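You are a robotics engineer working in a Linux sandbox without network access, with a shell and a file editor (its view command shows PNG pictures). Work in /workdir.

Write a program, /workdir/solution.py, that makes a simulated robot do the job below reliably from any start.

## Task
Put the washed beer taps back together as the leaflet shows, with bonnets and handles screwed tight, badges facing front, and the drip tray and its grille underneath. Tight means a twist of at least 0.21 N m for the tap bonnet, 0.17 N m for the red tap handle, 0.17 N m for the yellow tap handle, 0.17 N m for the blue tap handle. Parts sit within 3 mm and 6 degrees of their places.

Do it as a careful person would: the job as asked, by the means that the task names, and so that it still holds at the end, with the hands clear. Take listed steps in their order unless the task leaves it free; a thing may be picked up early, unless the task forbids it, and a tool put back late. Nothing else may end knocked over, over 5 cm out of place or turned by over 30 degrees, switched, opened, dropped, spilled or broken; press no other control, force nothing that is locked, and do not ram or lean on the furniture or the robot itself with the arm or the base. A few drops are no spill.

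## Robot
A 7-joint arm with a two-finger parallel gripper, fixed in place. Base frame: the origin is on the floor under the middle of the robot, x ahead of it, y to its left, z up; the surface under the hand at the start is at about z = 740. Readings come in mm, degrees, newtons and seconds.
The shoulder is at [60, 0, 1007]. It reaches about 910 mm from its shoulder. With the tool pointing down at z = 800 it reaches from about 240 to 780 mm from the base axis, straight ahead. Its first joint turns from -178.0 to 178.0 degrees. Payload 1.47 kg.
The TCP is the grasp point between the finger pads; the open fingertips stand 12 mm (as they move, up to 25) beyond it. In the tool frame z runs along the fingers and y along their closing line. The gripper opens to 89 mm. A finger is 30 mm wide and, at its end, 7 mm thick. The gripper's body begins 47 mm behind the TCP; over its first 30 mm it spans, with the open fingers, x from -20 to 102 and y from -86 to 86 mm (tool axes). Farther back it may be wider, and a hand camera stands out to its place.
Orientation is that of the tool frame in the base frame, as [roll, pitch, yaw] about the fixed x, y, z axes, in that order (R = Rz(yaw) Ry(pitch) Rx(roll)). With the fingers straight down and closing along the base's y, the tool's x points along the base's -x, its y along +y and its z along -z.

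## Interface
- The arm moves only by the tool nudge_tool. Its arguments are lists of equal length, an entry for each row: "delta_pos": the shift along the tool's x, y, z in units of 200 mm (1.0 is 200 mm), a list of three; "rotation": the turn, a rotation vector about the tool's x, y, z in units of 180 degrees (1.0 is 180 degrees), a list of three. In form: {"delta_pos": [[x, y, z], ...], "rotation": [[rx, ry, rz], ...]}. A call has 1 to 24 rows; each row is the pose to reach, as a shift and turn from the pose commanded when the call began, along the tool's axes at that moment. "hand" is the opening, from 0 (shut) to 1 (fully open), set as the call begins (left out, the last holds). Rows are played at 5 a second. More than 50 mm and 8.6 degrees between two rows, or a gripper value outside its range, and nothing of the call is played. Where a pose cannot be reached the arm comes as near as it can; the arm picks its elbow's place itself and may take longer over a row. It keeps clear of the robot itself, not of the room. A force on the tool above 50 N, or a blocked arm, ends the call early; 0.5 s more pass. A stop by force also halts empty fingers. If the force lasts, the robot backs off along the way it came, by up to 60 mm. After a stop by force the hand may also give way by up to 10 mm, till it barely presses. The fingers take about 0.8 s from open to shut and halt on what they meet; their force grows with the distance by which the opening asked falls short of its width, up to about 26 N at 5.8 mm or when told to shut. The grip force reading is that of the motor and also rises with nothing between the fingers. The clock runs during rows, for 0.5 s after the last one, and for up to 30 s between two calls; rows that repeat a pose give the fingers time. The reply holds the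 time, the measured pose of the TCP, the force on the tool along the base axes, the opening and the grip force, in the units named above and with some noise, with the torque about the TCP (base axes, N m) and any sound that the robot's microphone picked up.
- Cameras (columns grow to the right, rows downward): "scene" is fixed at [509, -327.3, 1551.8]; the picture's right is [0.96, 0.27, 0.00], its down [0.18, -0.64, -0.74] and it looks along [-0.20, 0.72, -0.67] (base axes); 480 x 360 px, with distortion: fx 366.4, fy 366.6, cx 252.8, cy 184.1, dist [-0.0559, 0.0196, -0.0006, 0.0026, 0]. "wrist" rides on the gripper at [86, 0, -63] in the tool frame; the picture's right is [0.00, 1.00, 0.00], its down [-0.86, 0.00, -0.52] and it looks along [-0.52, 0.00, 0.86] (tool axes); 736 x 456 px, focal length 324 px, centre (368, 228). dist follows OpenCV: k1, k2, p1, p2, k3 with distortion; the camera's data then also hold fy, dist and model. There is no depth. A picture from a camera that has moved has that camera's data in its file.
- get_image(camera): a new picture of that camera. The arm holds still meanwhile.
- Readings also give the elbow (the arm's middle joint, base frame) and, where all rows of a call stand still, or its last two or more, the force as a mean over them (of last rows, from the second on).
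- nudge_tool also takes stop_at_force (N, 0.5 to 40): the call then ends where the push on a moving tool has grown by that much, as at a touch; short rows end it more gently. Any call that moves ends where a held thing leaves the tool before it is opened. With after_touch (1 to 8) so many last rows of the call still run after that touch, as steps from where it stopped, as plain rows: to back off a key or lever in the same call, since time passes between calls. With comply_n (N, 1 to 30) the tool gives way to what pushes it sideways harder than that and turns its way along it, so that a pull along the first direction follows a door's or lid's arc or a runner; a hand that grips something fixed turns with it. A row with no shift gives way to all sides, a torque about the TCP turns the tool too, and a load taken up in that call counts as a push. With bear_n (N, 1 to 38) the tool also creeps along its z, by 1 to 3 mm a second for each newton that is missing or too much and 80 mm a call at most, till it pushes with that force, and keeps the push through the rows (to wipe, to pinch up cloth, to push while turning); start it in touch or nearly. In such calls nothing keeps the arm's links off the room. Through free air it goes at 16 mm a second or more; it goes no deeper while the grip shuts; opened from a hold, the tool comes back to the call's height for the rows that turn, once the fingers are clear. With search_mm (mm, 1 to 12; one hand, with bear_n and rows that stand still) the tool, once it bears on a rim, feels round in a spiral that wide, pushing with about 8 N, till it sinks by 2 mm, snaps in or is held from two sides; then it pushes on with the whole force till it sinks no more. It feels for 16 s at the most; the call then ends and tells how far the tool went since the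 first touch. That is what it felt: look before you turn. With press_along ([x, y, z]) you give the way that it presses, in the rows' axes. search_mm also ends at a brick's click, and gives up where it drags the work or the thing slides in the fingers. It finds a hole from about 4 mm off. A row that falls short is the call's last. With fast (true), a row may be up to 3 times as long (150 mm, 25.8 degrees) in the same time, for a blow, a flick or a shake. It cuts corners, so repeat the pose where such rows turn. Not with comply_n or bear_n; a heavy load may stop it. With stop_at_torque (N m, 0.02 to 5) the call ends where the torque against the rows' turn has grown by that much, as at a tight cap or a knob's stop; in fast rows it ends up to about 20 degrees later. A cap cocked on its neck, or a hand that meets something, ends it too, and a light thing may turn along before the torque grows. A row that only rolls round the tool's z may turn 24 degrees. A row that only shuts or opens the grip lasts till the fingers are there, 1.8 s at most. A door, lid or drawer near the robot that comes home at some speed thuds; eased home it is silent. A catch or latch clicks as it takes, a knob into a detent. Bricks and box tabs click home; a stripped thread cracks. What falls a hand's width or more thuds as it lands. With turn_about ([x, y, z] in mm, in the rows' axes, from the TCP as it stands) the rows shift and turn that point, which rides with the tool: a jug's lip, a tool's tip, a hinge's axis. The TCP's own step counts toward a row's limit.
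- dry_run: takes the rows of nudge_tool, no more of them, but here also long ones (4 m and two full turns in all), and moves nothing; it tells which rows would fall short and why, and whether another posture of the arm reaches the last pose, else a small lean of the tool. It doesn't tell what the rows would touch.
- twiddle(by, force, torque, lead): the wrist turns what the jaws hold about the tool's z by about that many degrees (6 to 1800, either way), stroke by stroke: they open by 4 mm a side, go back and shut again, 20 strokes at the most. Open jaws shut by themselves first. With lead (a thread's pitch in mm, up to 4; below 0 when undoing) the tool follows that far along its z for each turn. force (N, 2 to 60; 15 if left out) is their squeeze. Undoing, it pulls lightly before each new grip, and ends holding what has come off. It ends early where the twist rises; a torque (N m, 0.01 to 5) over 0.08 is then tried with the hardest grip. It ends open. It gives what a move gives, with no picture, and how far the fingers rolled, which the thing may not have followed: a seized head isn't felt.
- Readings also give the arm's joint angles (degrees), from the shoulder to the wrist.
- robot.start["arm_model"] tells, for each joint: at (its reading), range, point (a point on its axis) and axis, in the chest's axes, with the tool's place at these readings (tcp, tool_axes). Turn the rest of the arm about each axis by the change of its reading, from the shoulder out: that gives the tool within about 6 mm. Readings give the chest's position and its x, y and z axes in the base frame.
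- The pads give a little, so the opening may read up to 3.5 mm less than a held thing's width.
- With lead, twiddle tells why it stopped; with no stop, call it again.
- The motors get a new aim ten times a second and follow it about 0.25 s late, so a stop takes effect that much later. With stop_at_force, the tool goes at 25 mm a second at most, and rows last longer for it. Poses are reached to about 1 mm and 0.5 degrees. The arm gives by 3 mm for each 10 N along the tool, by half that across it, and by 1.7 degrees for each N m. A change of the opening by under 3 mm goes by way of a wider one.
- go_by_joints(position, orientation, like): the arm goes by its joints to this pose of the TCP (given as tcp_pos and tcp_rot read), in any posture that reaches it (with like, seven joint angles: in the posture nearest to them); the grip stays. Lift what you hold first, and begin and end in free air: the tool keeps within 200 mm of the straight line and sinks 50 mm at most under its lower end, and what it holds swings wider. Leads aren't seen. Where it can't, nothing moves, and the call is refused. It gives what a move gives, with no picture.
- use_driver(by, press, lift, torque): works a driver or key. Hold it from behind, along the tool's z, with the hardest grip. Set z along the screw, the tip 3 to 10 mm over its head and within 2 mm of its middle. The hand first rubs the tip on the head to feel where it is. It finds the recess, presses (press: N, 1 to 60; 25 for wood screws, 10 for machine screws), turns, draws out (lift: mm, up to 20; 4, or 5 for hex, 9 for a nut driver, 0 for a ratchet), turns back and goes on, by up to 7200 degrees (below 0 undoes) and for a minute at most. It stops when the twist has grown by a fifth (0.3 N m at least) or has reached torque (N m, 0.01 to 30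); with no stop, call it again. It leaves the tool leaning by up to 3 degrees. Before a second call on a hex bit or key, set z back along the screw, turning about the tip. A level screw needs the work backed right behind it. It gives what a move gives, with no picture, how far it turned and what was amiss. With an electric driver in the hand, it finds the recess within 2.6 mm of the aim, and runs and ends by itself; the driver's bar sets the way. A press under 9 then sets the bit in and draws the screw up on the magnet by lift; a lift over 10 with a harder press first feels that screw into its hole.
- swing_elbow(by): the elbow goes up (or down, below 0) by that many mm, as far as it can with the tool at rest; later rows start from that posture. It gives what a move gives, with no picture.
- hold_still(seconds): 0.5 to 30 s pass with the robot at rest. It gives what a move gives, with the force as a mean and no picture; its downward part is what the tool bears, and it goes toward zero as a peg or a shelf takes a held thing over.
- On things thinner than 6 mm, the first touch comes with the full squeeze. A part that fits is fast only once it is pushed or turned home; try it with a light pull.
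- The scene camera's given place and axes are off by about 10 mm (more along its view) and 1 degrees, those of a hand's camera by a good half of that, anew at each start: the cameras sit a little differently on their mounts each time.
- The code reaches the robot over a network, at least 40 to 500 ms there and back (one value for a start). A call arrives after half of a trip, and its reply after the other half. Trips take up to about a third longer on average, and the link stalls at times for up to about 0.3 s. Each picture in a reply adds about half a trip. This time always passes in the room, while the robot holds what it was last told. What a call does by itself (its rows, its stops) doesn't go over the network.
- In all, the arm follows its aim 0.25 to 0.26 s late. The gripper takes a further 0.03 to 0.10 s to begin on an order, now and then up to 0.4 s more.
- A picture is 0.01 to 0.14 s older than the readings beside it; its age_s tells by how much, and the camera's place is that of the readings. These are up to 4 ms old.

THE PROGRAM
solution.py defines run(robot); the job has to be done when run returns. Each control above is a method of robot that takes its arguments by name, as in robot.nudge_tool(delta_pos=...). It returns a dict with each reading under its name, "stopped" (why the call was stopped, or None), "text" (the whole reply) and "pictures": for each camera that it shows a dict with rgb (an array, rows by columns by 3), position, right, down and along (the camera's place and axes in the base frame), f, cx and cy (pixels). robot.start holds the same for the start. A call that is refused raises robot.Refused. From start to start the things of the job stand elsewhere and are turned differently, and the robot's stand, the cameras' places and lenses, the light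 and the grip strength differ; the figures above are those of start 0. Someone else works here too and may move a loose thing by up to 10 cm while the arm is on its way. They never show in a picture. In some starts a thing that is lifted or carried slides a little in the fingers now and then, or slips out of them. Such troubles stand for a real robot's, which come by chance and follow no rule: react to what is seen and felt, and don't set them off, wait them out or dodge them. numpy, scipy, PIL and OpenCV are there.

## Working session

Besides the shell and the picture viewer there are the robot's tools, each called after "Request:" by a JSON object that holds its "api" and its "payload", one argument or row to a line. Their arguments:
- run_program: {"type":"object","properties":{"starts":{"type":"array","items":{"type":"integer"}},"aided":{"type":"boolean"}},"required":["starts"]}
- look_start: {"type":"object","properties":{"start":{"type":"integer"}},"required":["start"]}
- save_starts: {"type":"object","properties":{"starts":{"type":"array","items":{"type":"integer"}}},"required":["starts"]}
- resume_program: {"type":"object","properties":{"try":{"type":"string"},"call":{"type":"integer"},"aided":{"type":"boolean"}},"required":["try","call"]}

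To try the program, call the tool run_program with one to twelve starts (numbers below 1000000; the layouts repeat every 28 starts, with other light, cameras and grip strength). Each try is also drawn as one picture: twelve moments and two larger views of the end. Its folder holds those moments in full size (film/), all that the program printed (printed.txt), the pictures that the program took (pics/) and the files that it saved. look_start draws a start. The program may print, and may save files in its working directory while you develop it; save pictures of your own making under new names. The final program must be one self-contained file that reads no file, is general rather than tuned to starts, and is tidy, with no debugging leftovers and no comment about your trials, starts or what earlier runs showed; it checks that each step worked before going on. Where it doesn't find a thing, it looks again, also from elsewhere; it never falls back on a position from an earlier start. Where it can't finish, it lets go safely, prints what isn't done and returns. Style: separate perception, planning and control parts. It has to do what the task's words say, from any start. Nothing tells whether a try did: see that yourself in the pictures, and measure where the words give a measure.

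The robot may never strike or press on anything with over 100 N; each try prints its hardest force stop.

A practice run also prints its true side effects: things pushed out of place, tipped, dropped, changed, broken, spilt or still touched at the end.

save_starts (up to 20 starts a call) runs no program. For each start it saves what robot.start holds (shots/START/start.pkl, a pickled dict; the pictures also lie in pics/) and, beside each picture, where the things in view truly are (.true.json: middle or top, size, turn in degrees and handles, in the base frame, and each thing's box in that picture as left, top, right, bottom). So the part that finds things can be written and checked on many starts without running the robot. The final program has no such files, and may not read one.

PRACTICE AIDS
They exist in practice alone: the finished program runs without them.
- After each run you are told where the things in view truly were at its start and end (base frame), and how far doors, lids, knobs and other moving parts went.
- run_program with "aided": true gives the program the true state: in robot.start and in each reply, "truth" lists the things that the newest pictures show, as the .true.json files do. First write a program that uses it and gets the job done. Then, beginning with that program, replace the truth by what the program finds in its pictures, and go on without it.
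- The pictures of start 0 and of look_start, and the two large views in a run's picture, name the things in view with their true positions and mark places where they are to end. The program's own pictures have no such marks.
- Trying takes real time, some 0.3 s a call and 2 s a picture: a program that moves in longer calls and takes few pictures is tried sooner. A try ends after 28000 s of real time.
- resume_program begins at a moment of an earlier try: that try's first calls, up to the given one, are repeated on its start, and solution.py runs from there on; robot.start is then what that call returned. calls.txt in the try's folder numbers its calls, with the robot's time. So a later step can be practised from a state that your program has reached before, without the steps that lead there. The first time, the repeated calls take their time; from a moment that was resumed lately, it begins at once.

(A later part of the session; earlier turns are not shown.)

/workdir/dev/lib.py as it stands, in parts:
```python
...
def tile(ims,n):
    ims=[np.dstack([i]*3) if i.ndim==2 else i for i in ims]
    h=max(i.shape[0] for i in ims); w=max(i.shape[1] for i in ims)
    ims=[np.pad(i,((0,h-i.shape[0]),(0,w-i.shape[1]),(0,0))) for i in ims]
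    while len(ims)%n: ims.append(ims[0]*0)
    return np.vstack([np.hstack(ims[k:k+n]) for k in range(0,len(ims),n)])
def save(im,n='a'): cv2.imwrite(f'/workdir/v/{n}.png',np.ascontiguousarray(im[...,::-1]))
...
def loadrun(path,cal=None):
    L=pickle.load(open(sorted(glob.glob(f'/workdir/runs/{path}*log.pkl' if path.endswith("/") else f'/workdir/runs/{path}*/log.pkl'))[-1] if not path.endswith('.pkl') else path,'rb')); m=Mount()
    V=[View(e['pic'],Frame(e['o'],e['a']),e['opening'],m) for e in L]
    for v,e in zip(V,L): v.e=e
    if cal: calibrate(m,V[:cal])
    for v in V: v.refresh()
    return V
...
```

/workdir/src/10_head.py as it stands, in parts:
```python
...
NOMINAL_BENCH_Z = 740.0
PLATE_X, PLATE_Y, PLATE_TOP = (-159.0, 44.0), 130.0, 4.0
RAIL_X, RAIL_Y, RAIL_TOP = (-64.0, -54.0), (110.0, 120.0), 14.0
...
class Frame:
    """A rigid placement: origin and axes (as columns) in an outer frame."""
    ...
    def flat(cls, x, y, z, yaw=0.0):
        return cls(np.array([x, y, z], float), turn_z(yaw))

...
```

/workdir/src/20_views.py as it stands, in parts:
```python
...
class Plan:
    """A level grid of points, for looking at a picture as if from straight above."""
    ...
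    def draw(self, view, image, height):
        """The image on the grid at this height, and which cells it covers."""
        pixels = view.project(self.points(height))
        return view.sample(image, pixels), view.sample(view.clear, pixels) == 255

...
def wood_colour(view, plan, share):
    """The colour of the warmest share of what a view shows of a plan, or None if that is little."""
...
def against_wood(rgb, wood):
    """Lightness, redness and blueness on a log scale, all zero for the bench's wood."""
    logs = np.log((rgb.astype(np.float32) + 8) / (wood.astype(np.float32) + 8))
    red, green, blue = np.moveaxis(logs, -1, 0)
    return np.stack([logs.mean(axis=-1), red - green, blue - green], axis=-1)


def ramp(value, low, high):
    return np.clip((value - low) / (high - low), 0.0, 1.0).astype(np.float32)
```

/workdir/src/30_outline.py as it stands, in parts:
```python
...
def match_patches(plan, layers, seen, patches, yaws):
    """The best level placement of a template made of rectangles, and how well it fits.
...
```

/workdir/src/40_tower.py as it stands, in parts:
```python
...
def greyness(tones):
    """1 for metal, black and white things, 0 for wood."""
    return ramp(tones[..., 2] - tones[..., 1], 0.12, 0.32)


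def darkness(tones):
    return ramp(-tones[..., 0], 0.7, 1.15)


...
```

Request:
{"api": "run_program", "payload": {
  "starts": [124,125,126,127,128,129,130,131,132,133,134,135],
  "aided": true
}}

```text
start 124: the program ran to its end; ended at 36 s after 24 calls; force stops 0; side effects: none; picture: runs/019_start124/film.png
truly, at the start (base frame, mm): ball washer middle [364.0, 304.0, 745.0], turned 135.0 degrees; seal ring middle [551.0, 110.0, 744.0], turned 7.0 degrees; brass collar middle [434.0, 182.0, 746.0], turned -141.0 degrees; red badge middle [78.0, 639.0, 785.0], turned -35.0 degrees; ball washer middle [123.0, 303.0, 745.0], turned 137.0 degrees; brass collar middle [317.0, 232.0, 746.0], turned -176.0 degrees; yellow badge middle [123.0, 705.0, 785.0], turned -35.0 degrees; ball washer middle [513.0, 183.0, 745.0], turned 29.0 degrees; seal ring middle [567.0, 175.0, 744.0], turned -5.0 degrees; brass collar middle [358.0, 135.0, 746.0], turned -23.0 degrees; blue badge middle [32.0, 574.0, 785.0], turned -35.0 degrees; drip tray middle [208.0, 354.0, 752.0], turned -54.0 degrees; drip grille middle [607.0, 346.0, 751.0], turned -61.0 degrees; tap bonnet middle [411.0, 347.0, 755.0], turned 130.0 degrees; red tap handle middle [145.0, 554.0, 796.0], turned 147.0 degrees; tap bonnet middle [403.0, 249.0, 755.0], turned 150.0 degrees
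truly, at the end (base frame, mm): ball washer middle [364.0, 304.0, 745.0], turned 135.0 degrees; seal ring middle [551.0, 110.0, 744.0], turned 7.0 degrees; brass collar middle [434.0, 182.0, 746.0], turned -141.0 degrees; red badge middle [78.0, 639.0, 785.0], turned -35.0 degrees; ball washer middle [123.0, 303.0, 745.0], turned 137.0 degrees; seal ring middle [442.0, 557.0, 744.0], turned -100.0 degrees; brass collar middle [317.0, 232.0, 746.0], turned -176.0 degrees; yellow badge middle [123.0, 705.0, 785.0], turned -35.0 degrees; ball washer middle [513.0, 183.0, 745.0], turned 29.0 degrees; seal ring middle [567.0, 175.0, 744.0], turned -5.0 degrees; brass collar middle [358.0, 135.0, 746.0], turned -23.0 degrees; blue badge middle [32.0, 574.0, 785.0], turned -35.0 degrees; drip tray middle [208.0, 354.0, 752.0], turned -54.0 degrees; drip grille middle [607.0, 346.0, 751.0], turned -61.0 degrees; tap bonnet middle [411.0, 347.0, 755.0], turned 130.0 degrees; red tap handle middle [145.0, 554.0, 796.0], turned 147.0 degrees
grip 22.8

start 125: the program ran to its end; ended at 38 s after 22 calls; force stops 0; side effects: none; picture: runs/019_start125/film.png
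truly, at the start (base frame, mm): ball washer middle [430.0, -127.0, 745.0], turned -95.0 degrees; seal ring middle [477.0, -25.0, 744.0], turned 111.0 degrees; brass collar middle [381.0, -192.0, 746.0], turned 45.0 degrees; red badge middle [557.0, 400.0, 785.0], turned -90.0 degrees; ball washer middle [427.0, -185.0, 745.0], turned -163.0 degrees; seal ring middle [383.0, -263.0, 744.0], turned -22.0 degrees; brass collar middle [503.0, 239.0, 746.0], turned -7.0 degrees; yellow badge middle [637.0, 401.0, 785.0], turned -90.0 degrees; ball washer middle [586.0, -184.0, 745.0], turned 103.0 degrees; seal ring middle [612.0, -45.0, 744.0], turned -28.0 degrees; brass collar middle [498.0, -227.0, 746.0], turned -172.0 degrees; blue badge middle [477.0, 400.0, 785.0], turned -90.0 degrees; drip tray middle [419.0, 125.0, 752.0], turned -97.0 degrees; drip grille middle [687.0, -141.0, 751.0], turned -89.0 degrees; tap bonnet middle [522.0, -93.0, 755.0], turned 81.0 degrees; red tap handle middle [456.0, 320.0, 796.0], turned 177.0 degrees
truly, at the end (base frame, mm): ball washer middle [430.0, -127.0, 745.0], turned -95.0 degrees; seal ring middle [477.0, -25.0, 744.0], turned 111.0 degrees; brass collar middle [381.0, -192.0, 746.0], turned 45.0 degrees; red badge middle [557.0, 400.0, 785.0], turned -90.0 degrees; ball washer middle [427.0, -185.0, 745.0], turned -163.0 degrees; seal ring middle [383.0, -263.0, 744.0], turned -22.0 degrees; brass collar middle [503.0, 239.0, 746.0], turned -7.0 degrees; yellow badge middle [637.0, 401.0, 785.0], turned -90.0 degrees; ball washer middle [586.0, -184.0, 745.0], turned 103.0 degrees; seal ring middle [612.0, -45.0, 744.0], turned -28.0 degrees; brass collar middle [498.0, -227.0, 746.0], turned -172.0 degrees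; blue badge middle [477.0, 400.0, 785.0], turned -90.0 degrees; drip tray middle [419.0, 125.0, 752.0], turned -97.0 degrees; drip grille middle [687.0, -141.0, 751.0], turned -89.0 degrees; tap bonnet middle [522.0, -93.0, 755.0], turned 81.0 degrees; red tap handle middle [456.0, 320.0, 796.0], turned 177.0 degrees
grip 22.6

start 126: the program ran to its end; ended at 45 s after 22 calls; force stops 0; side effects: none; picture: runs/019_start126/film.png
truly, at the start (base frame, mm): ball washer middle [420.0, -190.0, 745.0], turned 125.0 degrees; seal ring middle [630.0, -280.0, 744.0], turned -36.0 degrees; brass collar middle [393.0, -247.0, 746.0], turned 141.0 degrees; red badge middle [618.0, 359.0, 785.0], turned -101.0 degrees; ball washer middle [734.0, -331.0, 745.0], turned -43.0 degrees; seal ring middle [419.0, -302.0, 744.0], turned 95.0 degrees; yellow badge middle [697.0, 343.0, 785.0], turned -101.0 degrees; ball washer middle [586.0, -307.0, 745.0], turned 156.0 degrees; seal ring middle [438.0, -104.0, 744.0], turned 136.0 degrees; brass collar middle [482.0, -149.0, 746.0], turned 43.0 degrees; blue badge middle [540.0, 374.0, 785.0], turned -101.0 degrees; drip tray middle [436.0, 60.0, 752.0], turned -96.0 degrees; drip grille middle [707.0, -183.0, 751.0], turned -93.0 degrees; tap bonnet middle [571.0, -120.0, 755.0], turned -161.0 degrees; red tap handle middle [544.0, 251.0, 796.0], turned 81.0 degrees; tap bonnet middle [527.0, -175.0, 755.0], turned 92.0 degrees
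truly, at the end (base frame, mm): seal ring middle [630.0, -280.0, 744.0], turned -36.0 degrees; red badge middle [618.0, 359.0, 785.0], turned -101.0 degrees; brass collar middle [747.0, -13.0, 746.0], turned 143.0 degrees; yellow badge middle [697.0, 343.0, 785.0], turned -101.0 degrees; ball washer middle [586.0, -307.0, 745.0], turned 156.0 degrees; seal ring middle [438.0, -104.0, 744.0], turned 136.0 degrees; blue badge middle [540.0, 374.0, 785.0], turned -101.0 degrees; drip tray middle [436.0, 60.0, 752.0], turned -96.0 degrees; drip grille middle [707.0, -183.0, 751.0], turned -93.0 degrees; tap bonnet middle [571.0, -120.0, 755.0], turned -161.0 degrees; red tap handle middle [544.0, 251.0, 796.0], turned 81.0 degrees; tap bonnet middle [527.0, -175.0, 755.0], turned 92.0 degrees; yellow tap handle middle [618.0, 239.0, 796.0], turned 81.0 degrees; tap bonnet middle [577.0, -199.0, 755.0], turned 94.0 degrees; blue tap handle middle [470.0, 262.0, 796.0], turned 81.0 degrees; beer tap leaflet middle [896.0, -59.0, 873.0], turned -96.0 degrees
grip 21.1

start 127: the program ran to its end; ended at 46 s after 24 calls; force stops 0; side effects: none; picture: runs/019_start127/film.png
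truly, at the start (base frame, mm): ball washer middle [516.0, 253.0, 745.0], turned 29.0 degrees; seal ring middle [484.0, 442.0, 744.0], turned -64.0 degrees; brass collar middle [632.0, 284.0, 746.0], turned -127.0 degrees; red badge middle [154.0, 728.0, 785.0], turned -52.0 degrees; ball washer middle [373.0, 357.0, 745.0], turned 146.0 degrees; seal ring middle [422.0, 312.0, 744.0], turned -76.0 degrees; brass collar middle [440.0, 183.0, 746.0], turned 35.0 degrees; yellow badge middle [217.0, 777.0, 785.0], turned -52.0 degrees; ball washer middle [661.0, 229.0, 745.0], turned -18.0 degrees; seal ring middle [543.0, 312.0, 744.0], turned -41.0 degrees; brass collar middle [549.0, 153.0, 746.0], turned 38.0 degrees; blue badge middle [90.0, 679.0, 785.0], turned -52.0 degrees; drip tray middle [246.0, 436.0, 752.0], turned -36.0 degrees; drip grille middle [633.0, 444.0, 751.0], turned -46.0 degrees; tap bonnet middle [481.0, 343.0, 755.0], turned 123.0 degrees; red tap handle middle [196.0, 626.0, 796.0], turned 136.0 degrees
truly, at the end (base frame, mm): ball washer middle [516.0, 253.0, 745.0], turned 29.0 degrees; seal ring middle [484.0, 442.0, 744.0], turned -64.0 degrees; brass collar middle [632.0, 284.0, 746.0], turned -127.0 degrees; red badge middle [154.0, 728.0, 785.0], turned -52.0 degrees; ball washer middle [373.0, 357.0, 745.0], turned 146.0 degrees; seal ring middle [422.0, 312.0, 744.0], turned -76.0 degrees; brass collar middle [440.0, 183.0, 746.0], turned 35.0 degrees; yellow badge middle [217.0, 777.0, 785.0], turned -52.0 degrees; ball washer middle [661.0, 229.0, 745.0], turned -18.0 degrees; seal ring middle [543.0, 312.0, 744.0], turned -41.0 degrees; brass collar middle [549.0, 153.0, 746.0], turned 38.0 degrees; blue badge middle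 [90.0, 679.0, 785.0], turned -52.0 degrees; drip tray middle [246.0, 436.0, 752.0], turned -36.0 degrees; drip grille middle [633.0, 444.0, 751.0], turned -46.0 degrees; tap bonnet middle [481.0, 343.0, 755.0], turned 123.0 degrees; red tap handle middle [196.0, 626.0, 796.0], turned 136.0 degrees
grip 18.5

start 128: the program ran to its end; ended at 42 s after 24 calls; force stops 0; side effects: none; picture: runs/019_start128/film.png
truly, at the start (base frame, mm): ball washer middle [94.0, 477.0, 745.0], turned -50.0 degrees; seal ring middle [322.0, 301.0, 744.0], turned -111.0 degrees; brass collar middle [284.0, 251.0, 746.0], turned -156.0 degrees; red badge middle [71.0, 730.0, 785.0], turned -43.0 degrees; ball washer middle [544.0, 196.0, 745.0], turned -149.0 degrees; seal ring middle [398.0, 432.0, 744.0], turned 58.0 degrees; brass collar middle [214.0, 289.0, 746.0], turned -140.0 degrees; yellow badge middle [125.0, 788.0, 785.0], turned -43.0 degrees; ball washer middle [420.0, 163.0, 745.0], turned 57.0 degrees; seal ring middle [598.0, 288.0, 744.0], turned -110.0 degrees; brass collar middle [544.0, 305.0, 746.0], turned 132.0 degrees; blue badge middle [17.0, 671.0, 785.0], turned -43.0 degrees; drip tray middle [227.0, 409.0, 752.0], turned -42.0 degrees; drip grille middle [551.0, 427.0, 751.0], turned -44.0 degrees; tap bonnet middle [411.0, 374.0, 755.0], turned 142.0 degrees; red tap handle middle [128.0, 646.0, 796.0], turned 137.0 degrees
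truly, at the end (base frame, mm): ball washer middle [94.0, 477.0, 745.0], turned -50.0 degrees; seal ring middle [322.0, 301.0, 744.0], turned -111.0 degrees; brass collar middle [284.0, 251.0, 746.0], turned -156.0 degrees; red badge middle [71.0, 730.0, 785.0], turned -43.0 degrees; ball washer middle [544.0, 196.0, 745.0], turned -149.0 degrees; seal ring middle [398.0, 432.0, 744.0], turned 58.0 degrees; brass collar middle [214.0, 289.0, 746.0], turned -140.0 degrees; yellow badge middle [125.0, 788.0, 785.0], turned -43.0 degrees; ball washer middle [420.0, 163.0, 745.0], turned 57.0 degrees; seal ring middle [598.0, 288.0, 744.0], turned -110.0 degrees; brass collar middle [544.0, 305.0, 746.0], turned 132.0 degrees; blue badge middle [17.0, 671.0, 785.0], turned -43.0 degrees; drip tray middle [227.0, 409.0, 752.0], turned -42.0 degrees; drip grille middle [551.0, 427.0, 751.0], turned -44.0 degrees; tap bonnet middle [411.0, 374.0, 755.0], turned 142.0 degrees; red tap handle middle [128.0, 646.0, 796.0], turned 137.0 degrees
grip 17.2

start 129: the program ran to its end; ended at 11 s after 7 calls; force stops 0; side effects: none; picture: runs/019_start129/film.png
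truly, at the start (base frame, mm): ball washer middle [575.0, 156.0, 745.0], turned -44.0 degrees; seal ring middle [389.0, 381.0, 744.0], turned 47.0 degrees; brass collar middle [417.0, 350.0, 746.0], turned -137.0 degrees; red badge middle [88.0, 752.0, 785.0], turned -40.0 degrees; ball washer middle [448.0, 136.0, 745.0], turned 75.0 degrees; seal ring middle [335.0, 251.0, 744.0], turned 91.0 degrees; brass collar middle [408.0, 174.0, 746.0], turned -126.0 degrees; yellow badge middle [140.0, 813.0, 785.0], turned -40.0 degrees; ball washer middle [542.0, 342.0, 745.0], turned -81.0 degrees; seal ring middle [392.0, 243.0, 744.0], turned -120.0 degrees; brass collar middle [427.0, 216.0, 746.0], turned -2.0 degrees; blue badge middle [36.0, 690.0, 785.0], turned -40.0 degrees; drip tray middle [238.0, 409.0, 752.0], turned -47.0 degrees; drip grille middle [585.0, 414.0, 751.0], turned -43.0 degrees; tap bonnet middle [458.0, 413.0, 755.0], turned 133.0 degrees; red tap handle middle [192.0, 676.0, 796.0], turned 125.0 degrees
truly, at the end (base frame, mm): ball washer middle [575.0, 156.0, 745.0], turned -44.0 degrees; seal ring middle [389.0, 381.0, 744.0], turned 47.0 degrees; brass collar middle [417.0, 350.0, 746.0], turned -137.0 degrees; red badge middle [88.0, 752.0, 785.0], turned -40.0 degrees; ball washer middle [448.0, 136.0, 745.0], turned 75.0 degrees; seal ring middle [335.0, 251.0, 744.0], turned 91.0 degrees; brass collar middle [408.0, 174.0, 746.0], turned -126.0 degrees; yellow badge middle [140.0, 813.0, 785.0], turned -40.0 degrees; ball washer middle [542.0, 342.0, 745.0], turned -81.0 degrees; seal ring middle [392.0, 243.0, 744.0], turned -120.0 degrees; brass collar middle [427.0, 216.0, 746.0], turned -2.0 degrees; blue badge middle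 [36.0, 690.0, 785.0], turned -40.0 degrees; drip tray middle [238.0, 409.0, 752.0], turned -47.0 degrees; drip grille middle [585.0, 414.0, 751.0], turned -43.0 degrees; tap bonnet middle [458.0, 413.0, 755.0], turned 133.0 degrees; red tap handle middle [192.0, 676.0, 796.0], turned 125.0 degrees
no tower

start 130: the program ran to its end; ended at 40 s after 22 calls; force stops 0; side effects: none; picture: runs/019_start130/film.png
truly, at the start (base frame, mm): ball washer middle [630.0, -226.0, 745.0], turned 118.0 degrees; seal ring middle [446.0, -125.0, 744.0], turned 87.0 degrees; brass collar middle [499.0, -216.0, 746.0], turned 138.0 degrees; red badge middle [572.0, 351.0, 785.0], turned -83.0 degrees; ball washer middle [571.0, -97.0, 745.0], turned 142.0 degrees; seal ring middle [531.0, -339.0, 744.0], turned 124.0 degrees; brass collar middle [507.0, -282.0, 746.0], turned 4.0 degrees; yellow badge middle [652.0, 360.0, 785.0], turned -83.0 degrees; ball washer middle [412.0, -200.0, 745.0], turned -77.0 degrees; seal ring middle [565.0, -270.0, 744.0], turned -42.0 degrees; brass collar middle [754.0, -62.0, 746.0], turned 178.0 degrees; blue badge middle [493.0, 341.0, 785.0], turned -83.0 degrees; drip tray middle [462.0, 19.0, 752.0], turned -92.0 degrees; drip grille middle [723.0, -223.0, 751.0], turned -92.0 degrees; tap bonnet middle [630.0, -129.0, 755.0], turned -89.0 degrees; red tap handle middle [511.0, 257.0, 796.0], turned 85.0 degrees
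truly, at the end (base frame, mm): ball washer middle [630.0, -226.0, 745.0], turned 118.0 degrees; seal ring middle [446.0, -125.0, 744.0], turned 87.0 degrees; brass collar middle [499.0, -216.0, 746.0], turned 138.0 degrees; red badge middle [572.0, 351.0, 785.0], turned -83.0 degrees; ball washer middle [571.0, -97.0, 745.0], turned 142.0 degrees; seal ring middle [531.0, -339.0, 744.0], turned 124.0 degrees; brass collar middle [507.0, -282.0, 746.0], turned 4.0 degrees; yellow badge middle [652.0, 360.0, 785.0], turned -83.0 degrees; ball washer middle [412.0, -200.0, 745.0], turned -77.0 degrees; seal ring middle [565.0, -270.0, 744.0], turned -42.0 degrees; brass collar middle [754.0, -62.0, 746.0], turned 178.0 degrees; blue badge middle [493.0, 341.0, 785.0], turned -83.0 degrees; drip tray middle [462.0, 19.0, 752.0], turned -92.0 degrees; drip grille middle [723.0, -223.0, 751.0], turned -92.0 degrees; tap bonnet middle [630.0, -129.0, 755.0], turned -89.0 degrees; red tap handle middle [511.0, 257.0, 796.0], turned 85.0 degrees
grip 21.5

start 131: the program ran to its end; ended at 12 s after 7 calls; force stops 0; side effects: none; picture: runs/019_start131/film.png
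truly, at the start (base frame, mm): ball washer middle [510.0, 205.0, 745.0], turned 63.0 degrees; seal ring middle [582.0, 224.0, 744.0], turned -88.0 degrees; brass collar middle [247.0, 232.0, 746.0], turned 126.0 degrees; red badge middle [117.0, 676.0, 785.0], turned -29.0 degrees; ball washer middle [402.0, 183.0, 745.0], turned -27.0 degrees; seal ring middle [454.0, 122.0, 744.0], turned 142.0 degrees; brass collar middle [644.0, 196.0, 746.0], turned 175.0 degrees; yellow badge middle [156.0, 746.0, 785.0], turned -29.0 degrees; ball washer middle [305.0, 180.0, 745.0], turned -150.0 degrees; seal ring middle [304.0, 275.0, 744.0], turned -67.0 degrees; brass collar middle [507.0, 130.0, 746.0], turned 28.0 degrees; blue badge middle [78.0, 606.0, 785.0], turned -29.0 degrees; drip tray middle [211.0, 377.0, 752.0], turned -47.0 degrees; drip grille middle [555.0, 367.0, 751.0], turned -42.0 degrees; tap bonnet middle [412.0, 322.0, 755.0], turned 131.0 degrees; red tap handle middle [119.0, 495.0, 796.0], turned -24.0 degrees
truly, at the end (base frame, mm): ball washer middle [510.0, 205.0, 745.0], turned 63.0 degrees; seal ring middle [582.0, 224.0, 744.0], turned -88.0 degrees; brass collar middle [247.0, 232.0, 746.0], turned 126.0 degrees; red badge middle [117.0, 676.0, 785.0], turned -29.0 degrees; ball washer middle [402.0, 183.0, 745.0], turned -27.0 degrees; seal ring middle [454.0, 122.0, 744.0], turned 142.0 degrees; brass collar middle [644.0, 196.0, 746.0], turned 175.0 degrees; yellow badge middle [156.0, 746.0, 785.0], turned -29.0 degrees; ball washer middle [305.0, 180.0, 745.0], turned -150.0 degrees; seal ring middle [304.0, 275.0, 744.0], turned -67.0 degrees; brass collar middle [507.0, 130.0, 746.0], turned 28.0 degrees; blue badge middle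 [78.0, 606.0, 785.0], turned -29.0 degrees; drip tray middle [211.0, 377.0, 752.0], turned -47.0 degrees; drip grille middle [555.0, 367.0, 751.0], turned -42.0 degrees; tap bonnet middle [412.0, 322.0, 755.0], turned 131.0 degrees; red tap handle middle [119.0, 495.0, 796.0], turned -24.0 degrees
no tower

start 132: the program ran to its end; ended at 39 s after 24 calls; force stops 0; side effects: none; picture: runs/019_start132/film.png
truly, at the start (base frame, mm): ball washer middle [696.0, 305.0, 745.0], turned -47.0 degrees; seal ring middle [586.0, 137.0, 744.0], turned 49.0 degrees; brass collar middle [649.0, 146.0, 746.0], turned 132.0 degrees; red badge middle [311.0, 717.0, 785.0], turned -47.0 degrees; ball washer middle [673.0, 188.0, 745.0], turned 7.0 degrees; seal ring middle [556.0, 375.0, 744.0], turned -59.0 degrees; brass collar middle [503.0, 187.0, 746.0], turned -36.0 degrees; yellow badge middle [369.0, 772.0, 785.0], turned -47.0 degrees; ball washer middle [582.0, 348.0, 745.0], turned -143.0 degrees; seal ring middle [557.0, 210.0, 744.0], turned -136.0 degrees; brass collar middle [614.0, 188.0, 746.0], turned 38.0 degrees; blue badge middle [252.0, 663.0, 785.0], turned -47.0 degrees; drip tray middle [383.0, 382.0, 752.0], turned -48.0 degrees; drip grille middle [750.0, 369.0, 751.0], turned -43.0 degrees; tap bonnet middle [604.0, 396.0, 755.0], turned 154.0 degrees; red tap handle middle [295.0, 554.0, 796.0], turned 128.0 degrees
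truly, at the end (base frame, mm): ball washer middle [696.0, 305.0, 745.0], turned -47.0 degrees; seal ring middle [586.0, 137.0, 744.0], turned 49.0 degrees; brass collar middle [649.0, 146.0, 746.0], turned 132.0 degrees; red badge middle [311.0, 717.0, 785.0], turned -47.0 degrees; ball washer middle [673.0, 188.0, 745.0], turned 7.0 degrees; seal ring middle [556.0, 375.0, 744.0], turned -59.0 degrees; brass collar middle [503.0, 187.0, 746.0], turned -36.0 degrees; yellow badge middle [369.0, 772.0, 785.0], turned -47.0 degrees; ball washer middle [582.0, 348.0, 745.0], turned -143.0 degrees; seal ring middle [557.0, 210.0, 744.0], turned -136.0 degrees; brass collar middle [614.0, 188.0, 746.0], turned 38.0 degrees; blue badge middle [252.0, 663.0, 785.0], turned -47.0 degrees; drip tray middle [383.0, 382.0, 752.0], turned -48.0 degrees; drip grille middle [750.0, 369.0, 751.0], turned -43.0 degrees; tap bonnet middle [604.0, 396.0, 755.0], turned 154.0 degrees; red tap handle middle [295.0, 554.0, 796.0], turned 128.0 degrees
grip 19.1

start 133: the program ran to its end; ended at 43 s after 22 calls; force stops 0; side effects: none; picture: runs/019_start133/film.png
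truly, at the start (base frame, mm): ball washer middle [254.0, -405.0, 745.0], turned 25.0 degrees; brass collar middle [390.0, -274.0, 746.0], turned -29.0 degrees; red badge middle [704.0, -4.0, 785.0], turned -140.0 degrees; ball washer middle [365.0, -573.0, 745.0], turned -108.0 degrees; seal ring middle [284.0, -312.0, 744.0], turned 33.0 degrees; brass collar middle [339.0, -240.0, 746.0], turned -31.0 degrees; yellow badge middle [755.0, -66.0, 785.0], turned -140.0 degrees; ball washer middle [317.0, -426.0, 745.0], turned 170.0 degrees; seal ring middle [317.0, -548.0, 744.0], turned 51.0 degrees; brass collar middle [629.0, -444.0, 746.0], turned 73.0 degrees; blue badge middle [652.0, 57.0, 785.0], turned -140.0 degrees; drip tray middle [503.0, -152.0, 752.0], turned -138.0 degrees; drip grille middle [508.0, -543.0, 751.0], turned -128.0 degrees; tap bonnet middle [401.0, -386.0, 755.0], turned 16.0 degrees; red tap handle middle [700.0, -127.0, 796.0], turned 45.0 degrees; tap bonnet middle [478.0, -390.0, 755.0], turned 41.0 degrees
truly, at the end (base frame, mm): ball washer middle [254.0, -405.0, 745.0], turned 25.0 degrees; brass collar middle [390.0, -274.0, 746.0], turned -29.0 degrees; red badge middle [704.0, -4.0, 785.0], turned -140.0 degrees; ball washer middle [365.0, -573.0, 745.0], turned -108.0 degrees; seal ring middle [284.0, -312.0, 744.0], turned 33.0 degrees; brass collar middle [339.0, -240.0, 746.0], turned -31.0 degrees; yellow badge middle [755.0, -66.0, 785.0], turned -140.0 degrees; ball washer middle [317.0, -426.0, 745.0], turned 170.0 degrees; seal ring middle [317.0, -548.0, 744.0], turned 51.0 degrees; brass collar middle [629.0, -444.0, 746.0], turned 73.0 degrees; blue badge middle [652.0, 57.0, 785.0], turned -140.0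 degrees; drip tray middle [503.0, -152.0, 752.0], turned -138.0 degrees; drip grille middle [508.0, -543.0, 751.0], turned -128.0 degrees; tap bonnet middle [401.0, -386.0, 755.0], turned 16.0 degrees; red tap handle middle [700.0, -127.0, 796.0], turned 45.0 degrees; tap bonnet middle [478.0, -390.0, 755.0], turned 41.0 degrees
grip 21.0

start 134: the program ran to its end; ended at 39 s after 22 calls; force stops 0; side effects: none; picture: runs/019_start134/film.png
truly, at the start (base frame, mm): ball washer middle [600.0, -181.0, 745.0], turned -158.0 degrees; seal ring middle [499.0, -229.0, 744.0], turned 90.0 degrees; brass collar middle [527.0, -106.0, 746.0], turned -98.0 degrees; red badge middle [521.0, 410.0, 785.0], turned -86.0 degrees; ball washer middle [457.0, -109.0, 745.0], turned 0.0 degrees; seal ring middle [453.0, -64.0, 744.0], turned -13.0 degrees; brass collar middle [457.0, -154.0, 746.0], turned -6.0 degrees; yellow badge middle [601.0, 416.0, 785.0], turned -86.0 degrees; ball washer middle [413.0, -205.0, 745.0], turned -162.0 degrees; seal ring middle [510.0, -59.0, 744.0], turned -31.0 degrees; brass collar middle [413.0, -280.0, 746.0], turned 110.0 degrees; blue badge middle [441.0, 405.0, 785.0], turned -86.0 degrees; drip tray middle [438.0, 115.0, 752.0], turned -97.0 degrees; drip grille middle [704.0, -128.0, 751.0], turned -89.0 degrees; tap bonnet middle [579.0, -32.0, 755.0], turned 92.0 degrees; red tap handle middle [468.0, 317.0, 796.0], turned 86.0 degrees
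truly, at the end (base frame, mm): ball washer middle [600.0, -181.0, 745.0], turned -158.0 degrees; seal ring middle [499.0, -229.0, 744.0], turned 90.0 degrees; brass collar middle [527.0, -106.0, 746.0], turned -98.0 degrees; red badge middle [521.0, 410.0, 785.0], turned -86.0 degrees; ball washer middle [457.0, -109.0, 745.0], turned 0.0 degrees; seal ring middle [453.0, -64.0, 744.0], turned -13.0 degrees; brass collar middle [457.0, -154.0, 746.0], turned -6.0 degrees; yellow badge middle [601.0, 416.0, 785.0], turned -86.0 degrees; ball washer middle [413.0, -205.0, 745.0], turned -162.0 degrees; seal ring middle [510.0, -59.0, 744.0], turned -31.0 degrees; brass collar middle [413.0, -280.0, 746.0], turned 110.0 degrees; blue badge middle [441.0, 405.0, 785.0], turned -86.0 degrees; drip tray middle [438.0, 115.0, 752.0], turned -97.0 degrees; drip grille middle [704.0, -128.0, 751.0], turned -89.0 degrees; tap bonnet middle [579.0, -32.0, 755.0], turned 92.0 degrees; red tap handle middle [468.0, 317.0, 796.0], turned 86.0 degrees
grip 22.3

start 135: the program ran to its end; ended at 42 s after 22 calls; force stops 0; side effects: none; picture: runs/019_start135/film.png
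truly, at the start (base frame, mm): ball washer middle [61.0, -623.0, 745.0], turned -54.0 degrees; seal ring middle [284.0, -555.0, 744.0], turned 42.0 degrees; brass collar middle [304.0, -518.0, 746.0], turned 66.0 degrees; red badge middle [641.0, -192.0, 785.0], turned -134.0 degrees; ball washer middle [236.0, -599.0, 745.0], turned -48.0 degrees; seal ring middle [128.0, -691.0, 744.0], turned 159.0 degrees; brass collar middle [341.0, -578.0, 746.0], turned -47.0 degrees; yellow badge middle [698.0, -247.0, 785.0], turned -134.0 degrees; ball washer middle [183.0, -640.0, 745.0], turned -125.0 degrees; seal ring middle [217.0, -517.0, 744.0], turned 110.0 degrees; blue badge middle [583.0, -136.0, 785.0], turned -134.0 degrees; drip tray middle [396.0, -370.0, 752.0], turned -144.0 degrees; drip grille middle [376.0, -778.0, 751.0], turned -134.0 degrees; tap bonnet middle [398.0, -596.0, 755.0], turned 41.0 degrees; red tap handle middle [556.0, -287.0, 796.0], turned 50.0 degrees; tap bonnet middle [281.0, -632.0, 755.0], turned 71.0 degrees
truly, at the end (base frame, mm): seal ring middle [284.0, -555.0, 744.0], turned 42.0 degrees; brass collar middle [304.0, -518.0, 746.0], turned 66.0 degrees; red badge middle [641.0, -192.0, 785.0], turned -134.0 degrees; ball washer middle [236.0, -599.0, 745.0], turned -48.0 degrees; brass collar middle [341.0, -578.0, 746.0], turned -47.0 degrees; yellow badge middle [698.0, -247.0, 785.0], turned -134.0 degrees; ball washer middle [183.0, -640.0, 745.0], turned -125.0 degrees; brass collar middle [657.0, -559.0, 746.0], turned 90.0 degrees; blue badge middle [583.0, -136.0, 785.0], turned -134.0 degrees; drip tray middle [396.0, -370.0, 752.0], turned -144.0 degrees; drip grille middle [376.0, -778.0, 751.0], turned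 -134.0 degrees; tap bonnet middle [398.0, -596.0, 755.0], turned 41.0 degrees; red tap handle middle [556.0, -287.0, 796.0], turned 50.0 degrees; yellow tap handle middle [613.0, -335.0, 796.0], turned 50.0 degrees; blue tap handle middle [499.0, -238.0, 796.0], turned 50.0 degrees
grip 17.2
```

Request:
{"api": "run_program", "payload": {
  "starts": [136,137,138,139],
  "aided": true
}}

```text
start 136: the program ran to its end; ended at 40 s after 24 calls; force stops 0; side effects: none; picture: runs/020_start136/film.png
truly, at the start (base frame, mm): ball washer middle [308.0, 231.0, 745.0], turned 0.0 degrees; seal ring middle [480.0, 349.0, 744.0], turned -70.0 degrees; brass collar middle [359.0, 384.0, 746.0], turned -11.0 degrees; red badge middle [79.0, 690.0, 785.0], turned -53.0 degrees; ball washer middle [454.0, 484.0, 745.0], turned -82.0 degrees; seal ring middle [266.0, 378.0, 744.0], turned 135.0 degrees; brass collar middle [319.0, 702.0, 746.0], turned 60.0 degrees; yellow badge middle [143.0, 738.0, 785.0], turned -53.0 degrees; ball washer middle [372.0, 140.0, 745.0], turned 146.0 degrees; seal ring middle [539.0, 206.0, 744.0], turned -52.0 degrees; brass collar middle [447.0, 132.0, 746.0], turned -42.0 degrees; blue badge middle [16.0, 642.0, 785.0], turned -53.0 degrees; drip tray middle [170.0, 373.0, 752.0], turned -48.0 degrees; drip grille middle [541.0, 387.0, 751.0], turned -45.0 degrees; tap bonnet middle [347.0, 318.0, 755.0], turned 136.0 degrees; red tap handle middle [81.0, 545.0, 796.0], turned 131.0 degrees
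truly, at the end (base frame, mm): ball washer middle [308.0, 231.0, 745.0], turned 0.0 degrees; seal ring middle [480.0, 349.0, 744.0], turned -70.0 degrees; brass collar middle [359.0, 384.0, 746.0], turned -11.0 degrees; red badge middle [79.0, 690.0, 785.0], turned -53.0 degrees; ball washer middle [454.0, 484.0, 745.0], turned -82.0 degrees; seal ring middle [266.0, 378.0, 744.0], turned 135.0 degrees; yellow badge middle [143.0, 738.0, 785.0], turned -53.0 degrees; ball washer middle [372.0, 140.0, 745.0], turned 146.0 degrees; seal ring middle [539.0, 206.0, 744.0], turned -52.0 degrees; brass collar middle [447.0, 132.0, 746.0], turned -42.0 degrees; blue badge middle [16.0, 642.0, 785.0], turned -53.0 degrees; drip tray middle [170.0, 373.0, 752.0], turned -48.0 degrees; drip grille middle [541.0, 387.0, 751.0], turned -45.0 degrees; tap bonnet middle [347.0, 318.0, 755.0], turned 136.0 degrees; red tap handle middle [81.0, 545.0, 796.0], turned 131.0 degrees; tap bonnet middle [423.0, 379.0, 755.0], turned 109.0 degrees
grip 20.5

start 137: the program ran to its end; ended at 37 s after 24 calls; force stops 0; side effects: none; picture: runs/020_start137/film.png
truly, at the start (base frame, mm): ball washer middle [478.0, 310.0, 745.0], turned -147.0 degrees; seal ring middle [336.0, 297.0, 744.0], turned 143.0 degrees; brass collar middle [416.0, 181.0, 746.0], turned -17.0 degrees; red badge middle [82.0, 629.0, 785.0], turned -47.0 degrees; ball washer middle [334.0, 240.0, 745.0], turned 147.0 degrees; seal ring middle [370.0, 164.0, 744.0], turned -174.0 degrees; brass collar middle [506.0, 564.0, 746.0], turned -18.0 degrees; yellow badge middle [141.0, 683.0, 785.0], turned -47.0 degrees; ball washer middle [626.0, 262.0, 745.0], turned 131.0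 degrees; seal ring middle [417.0, 333.0, 744.0], turned 70.0 degrees; brass collar middle [534.0, 239.0, 746.0], turned -132.0 degrees; blue badge middle [24.0, 574.0, 785.0], turned -47.0 degrees; drip tray middle [226.0, 383.0, 752.0], turned -45.0 degrees; drip grille middle [609.0, 398.0, 751.0], turned -48.0 degrees; tap bonnet middle [451.0, 390.0, 755.0], turned 150.0 degrees; red tap handle middle [175.0, 597.0, 796.0], turned 134.0 degrees
truly, at the end (base frame, mm): ball washer middle [478.0, 310.0, 745.0], turned -147.0 degrees; seal ring middle [336.0, 297.0, 744.0], turned 143.0 degrees; brass collar middle [416.0, 181.0, 746.0], turned -17.0 degrees; red badge middle [82.0, 629.0, 785.0], turned -47.0 degrees; ball washer middle [334.0, 240.0, 745.0], turned 147.0 degrees; seal ring middle [370.0, 164.0, 744.0], turned -174.0 degrees; brass collar middle [506.0, 564.0, 746.0], turned -18.0 degrees; yellow badge middle [141.0, 683.0, 785.0], turned -47.0 degrees; ball washer middle [626.0, 262.0, 745.0], turned 131.0 degrees; seal ring middle [417.0, 333.0, 744.0], turned 70.0 degrees; brass collar middle [534.0, 239.0, 746.0], turned -132.0 degrees; blue badge middle [24.0, 574.0, 785.0], turned -47.0 degrees; drip tray middle [226.0, 383.0, 752.0], turned -45.0 degrees; drip grille middle [609.0, 398.0, 751.0], turned -48.0 degrees; tap bonnet middle [451.0, 390.0, 755.0], turned 150.0 degrees; red tap handle middle [175.0, 597.0, 796.0], turned 134.0 degrees
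grip 19.0

start 138: the program ran to its end; ended at 48 s after 22 calls; force stops 0; side effects: none; picture: runs/020_start138/film.png
truly, at the start (base frame, mm): ball washer middle [495.0, -85.0, 745.0], turned -140.0 degrees; seal ring middle [404.0, 163.0, 744.0], turned 114.0 degrees; brass collar middle [679.0, -234.0, 746.0], turned 59.0 degrees; red badge middle [690.0, 479.0, 785.0], turned -90.0 degrees; ball washer middle [500.0, -156.0, 745.0], turned 133.0 degrees; seal ring middle [441.0, -185.0, 744.0], turned 55.0 degrees; brass collar middle [539.0, -105.0, 746.0], turned 29.0 degrees; yellow badge middle [770.0, 479.0, 785.0], turned -90.0 degrees; ball washer middle [436.0, -36.0, 745.0], turned 12.0 degrees; seal ring middle [493.0, -236.0, 744.0], turned 94.0 degrees; brass collar middle [560.0, -149.0, 746.0], turned -77.0 degrees; blue badge middle [610.0, 478.0, 785.0], turned -90.0 degrees; drip tray middle [485.0, 182.0, 752.0], turned -93.0 degrees; drip grille middle [758.0, -147.0, 751.0], turned -93.0 degrees; tap bonnet middle [569.0, 11.0, 755.0], turned 60.0 degrees; red tap handle middle [616.0, 337.0, 796.0], turned 88.0 degrees
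truly, at the end (base frame, mm): ball washer middle [495.0, -85.0, 745.0], turned -140.0 degrees; seal ring middle [404.0, 163.0, 744.0], turned 114.0 degrees; brass collar middle [679.0, -234.0, 746.0], turned 59.0 degrees; red badge middle [690.0, 479.0, 785.0], turned -90.0 degrees; ball washer middle [500.0, -156.0, 745.0], turned 133.0 degrees; seal ring middle [441.0, -185.0, 744.0], turned 55.0 degrees; brass collar middle [539.0, -105.0, 746.0], turned 29.0 degrees; yellow badge middle [770.0, 479.0, 785.0], turned -90.0 degrees; ball washer middle [436.0, -36.0, 745.0], turned 12.0 degrees; seal ring middle [493.0, -236.0, 744.0], turned 94.0 degrees; brass collar middle [560.0, -149.0, 746.0], turned -77.0 degrees; blue badge middle [610.0, 478.0, 785.0], turned -90.0 degrees; drip tray middle [485.0, 182.0, 752.0], turned -93.0 degrees; drip grille middle [758.0, -147.0, 751.0], turned -93.0 degrees; tap bonnet middle [569.0, 11.0, 755.0], turned 60.0 degrees; red tap handle middle [616.0, 337.0, 796.0], turned 88.0 degrees
grip 13.6

start 139: the program ran to its end; ended at 44 s after 22 calls; force stops 0; side effects: none; picture: runs/020_start139/film.png
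truly, at the start (base frame, mm): ball washer middle [235.0, -419.0, 745.0], turned -51.0 degrees; seal ring middle [299.0, -211.0, 744.0], turned -80.0 degrees; brass collar middle [234.0, -275.0, 746.0], turned 127.0 degrees; red badge middle [670.0, 33.0, 785.0], turned -133.0 degrees; ball washer middle [191.0, -448.0, 745.0], turned -2.0 degrees; seal ring middle [174.0, -279.0, 744.0], turned -41.0 degrees; brass collar middle [558.0, -435.0, 746.0], turned 118.0 degrees; yellow badge middle [728.0, -22.0, 785.0], turned -133.0 degrees; ball washer middle [357.0, -358.0, 745.0], turned 78.0 degrees; brass collar middle [218.0, -365.0, 746.0], turned 140.0 degrees; blue badge middle [611.0, 87.0, 785.0], turned -133.0 degrees; drip tray middle [422.0, -117.0, 752.0], turned -141.0 degrees; drip grille middle [433.0, -531.0, 751.0], turned -136.0 degrees; tap bonnet middle [362.0, -289.0, 755.0], turned 40.0 degrees; red tap handle middle [668.0, -91.0, 796.0], turned 44.0 degrees; tap bonnet middle [419.0, -382.0, 755.0], turned 64.0 degrees
truly, at the end (base frame, mm): ball washer middle [235.0, -419.0, 745.0], turned -51.0 degrees; seal ring middle [299.0, -211.0, 744.0], turned -80.0 degrees; brass collar middle [234.0, -275.0, 746.0], turned 127.0 degrees; red badge middle [670.0, 33.0, 785.0], turned -133.0 degrees; ball washer middle [191.0, -448.0, 745.0], turned -2.0 degrees; seal ring middle [174.0, -279.0, 744.0], turned -41.0 degrees; brass collar middle [558.0, -435.0, 746.0], turned 118.0 degrees; yellow badge middle [728.0, -22.0, 785.0], turned -133.0 degrees; ball washer middle [357.0, -358.0, 745.0], turned 78.0 degrees; seal ring middle [669.0, -343.0, 744.0], turned -101.0 degrees; brass collar middle [218.0, -365.0, 746.0], turned 140.0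 degrees; blue badge middle [611.0, 87.0, 785.0], turned -133.0 degrees; drip tray middle [422.0, -117.0, 752.0], turned -141.0 degrees; drip grille middle [433.0, -531.0, 751.0], turned -136.0 degrees; tap bonnet middle [362.0, -289.0, 755.0], turned 40.0 degrees; red tap handle middle [668.0, -91.0, 796.0], turned 44.0 degrees
grip 22.3
```

```bash
cd /workdir; python3 - <<'E'
exec(open('/workdir/dev/lib.py').read())
ims=[]
for s in (129,131):
    V=loadrun(f'019_start{s}/')
    for v in V: ims.append(cv2.resize(v.rgb,None,fx=.65,fy=.65,interpolation=cv2.INTER_AREA))
    v=V[1]
    plan, yaws = Plan(Frame.flat(0, 0, NOMINAL_BENCH_Z), (-100, 950), (-900, 900), 5.0), range(-90, 91, 5)
    print(wood_colour(v,plan,0.1))
save(tile(ims,3))
E
```

```text
[179. 147. 103.]
[179. 158. 118.]
```

View /workdir/v/a.png

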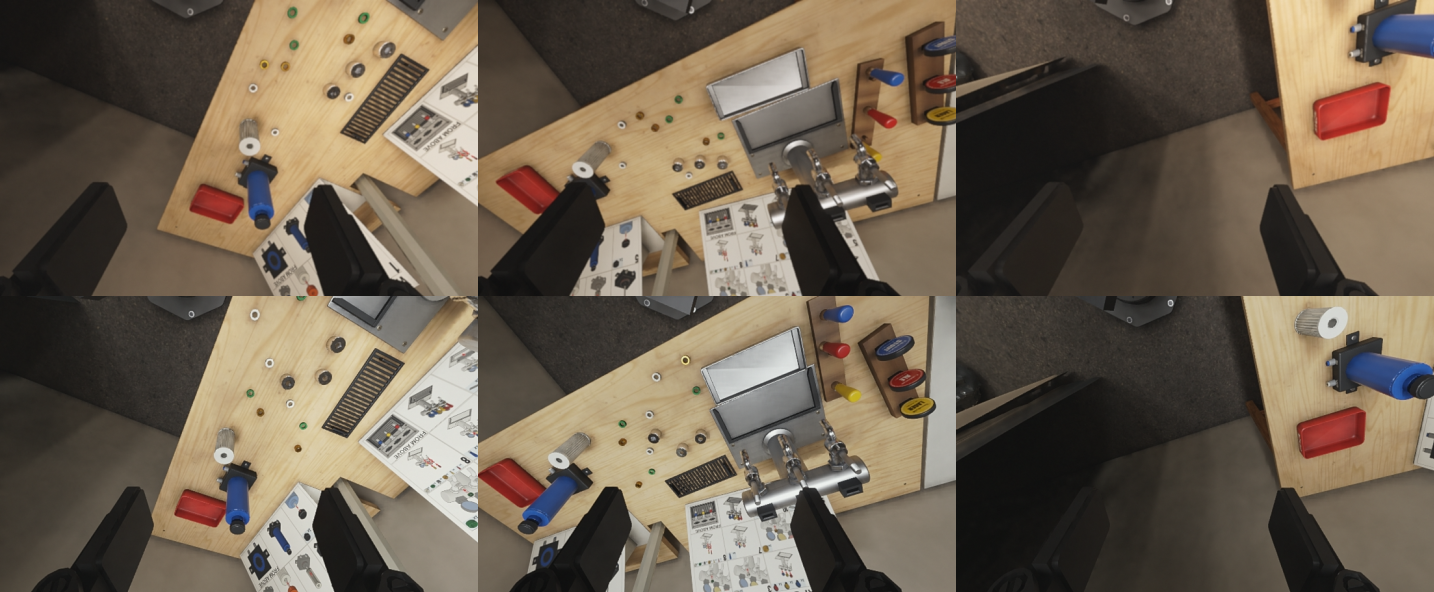

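```bash
cd /workdir && cat >> dev/lib.py <<'E'
def survey(i): return loadrun(f'0[12][890]_start{112+i}/')
def alltruth(V):
    out=[]
    for v in V:
        for t in v.e['truth'] or []:
            if not any(o['name']==t['name'] and np.linalg.norm(np.subtract(o['centre'],t['centre']))<3 for o in out): out.append(t)
    return out
E
cat > dev/t12.py <<'E'
exec(open('/workdir/dev/lib.py').read())
def score(view,mode):
    plan, yaws = Plan(Frame.flat(0, 0, NOMINAL_BENCH_Z), (-100, 950), (-900, 900), 5.0), range(-90, 91, 5)
    wood = wood_colour(view, plan, 0.1)
    tones, seen = plan.draw(view, against_wood(cv2.GaussianBlur(view.rgb, (0, 0), 1.0), wood), 9.0)
    (front, back), side, (inner, outer) = PLATE_X, PLATE_Y, RAIL_Y
    patches = [(0, 1.0, [(front + 6, back - 12, 6 - side, side - 6)]),
               (0, -0.5, [(front, back, side + 8, side + 22)]),
               (0, -0.5, [(front, back, -side - 22, -side - 8)]),
               (0, -0.3, [(front - 16, front - 6, -side, side)]),
               (1, 0.7, [(RAIL_X[0] - 3, RAIL_X[1] + 3, -outer, outer)]),
               (1, 0.7, [(front + 10, RAIL_X[0], inner, outer), (front + 10, RAIL_X[0], -outer, -inner)]),
               (1, -0.7, [(front + 8, RAIL_X[0] - 14, 14 - inner, inner - 14)])]
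    d=darkness(tones)
    if mode:
        L=np.ascontiguousarray(tones[...,0]); d=ramp(cv2.morphologyEx(L,cv2.MORPH_BLACKHAT,np.ones((7,7),np.uint8)),0.1,0.45)
    return match_patches(plan, [greyness(tones), d], seen, patches, yaws)
for i in range(28):
    V=survey(i); n=len(V)-9 if len(V)>5 else 3
    out=[]
    for v in V[:n]:
        for m in (0,1):
            f,s=score(v,m); out.append(f'{s:.2f}({f.origin[0]:.0f},{f.origin[1]:.0f},{f.yaw:.0f})')
        out.append('|')
    print(i,*out)
E
python3 dev/t12.py
```

```text
0 0.32(825,-15,35) 0.26(710,25,40) | 0.64(360,520,45) 0.86(360,520,45) |
1 0.36(935,245,60) 0.44(445,515,40) | 0.63(430,515,45) 0.89(430,515,45) |
2 0.30(285,-185,65) 0.42(435,515,45) | 0.57(435,520,45) 0.93(435,520,45) |
3 0.59(725,110,0) 0.86(730,110,0) |
4 0.56(630,170,0) 0.90(630,170,0) |
5 0.34(770,50,35) 0.31(395,555,45) | 0.72(395,555,45) 0.90(395,555,45) |
6 0.64(715,60,0) 0.89(715,60,0) |
7 0.58(600,-425,-40) 0.65(600,-425,-40) |
8 0.32(280,-175,70) 0.47(470,575,45) | 0.64(460,565,45) 0.90(460,565,45) |
9 0.71(730,20,0) 0.91(735,20,0) |
10 0.40(820,-15,35) 0.27(365,525,45) | 0.69(360,520,45) 0.91(360,520,45) |
11 0.56(605,-425,-40) 0.64(505,-335,-30) |
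12 0.35(755,0,35) 0.28(375,525,45) | 0.59(380,535,45) 0.83(380,535,45) |
13 0.67(680,110,0) 0.91(685,110,0) |
14 0.61(675,70,0) 0.89(680,70,0) |
15 0.33(470,-70,-30) 0.35(430,590,45) | 0.73(430,590,45) 0.94(430,590,45) |
16 0.34(830,50,35) 0.34(725,520,20) | 0.54(370,585,45) 0.84(370,590,45) |
17 0.40(920,235,60) 0.36(700,600,35) | 0.50(360,580,45) 0.82(360,580,45) | 0.35(510,-185,-20) 0.26(770,65,55) |
18 0.62(685,55,0) 0.80(685,55,0) |
19 0.32(825,-20,35) 0.28(705,505,15) | 0.47(365,520,45) 0.79(365,520,45) | 0.35(470,-240,-35) 0.31(805,-260,-45) |
20 0.48(535,550,45) 0.66(535,550,45) | 0.70(535,550,45) 0.91(535,550,45) |
21 0.66(625,-330,-45) 0.77(625,-330,-45) |
22 0.57(675,115,0) 0.89(675,115,0) |
23 0.78(555,-540,-45) 0.86(555,-540,-45) |
24 0.40(790,25,35) 0.29(740,500,15) | 0.66(325,560,45) 0.88(325,565,45) |
25 0.35(760,50,35) 0.34(945,260,50) | 0.59(395,550,45) 0.90(400,555,45) |
26 0.53(725,165,0) 0.90(730,165,0) |
27 0.68(590,-280,-45) 0.92(590,-285,-45) |
```

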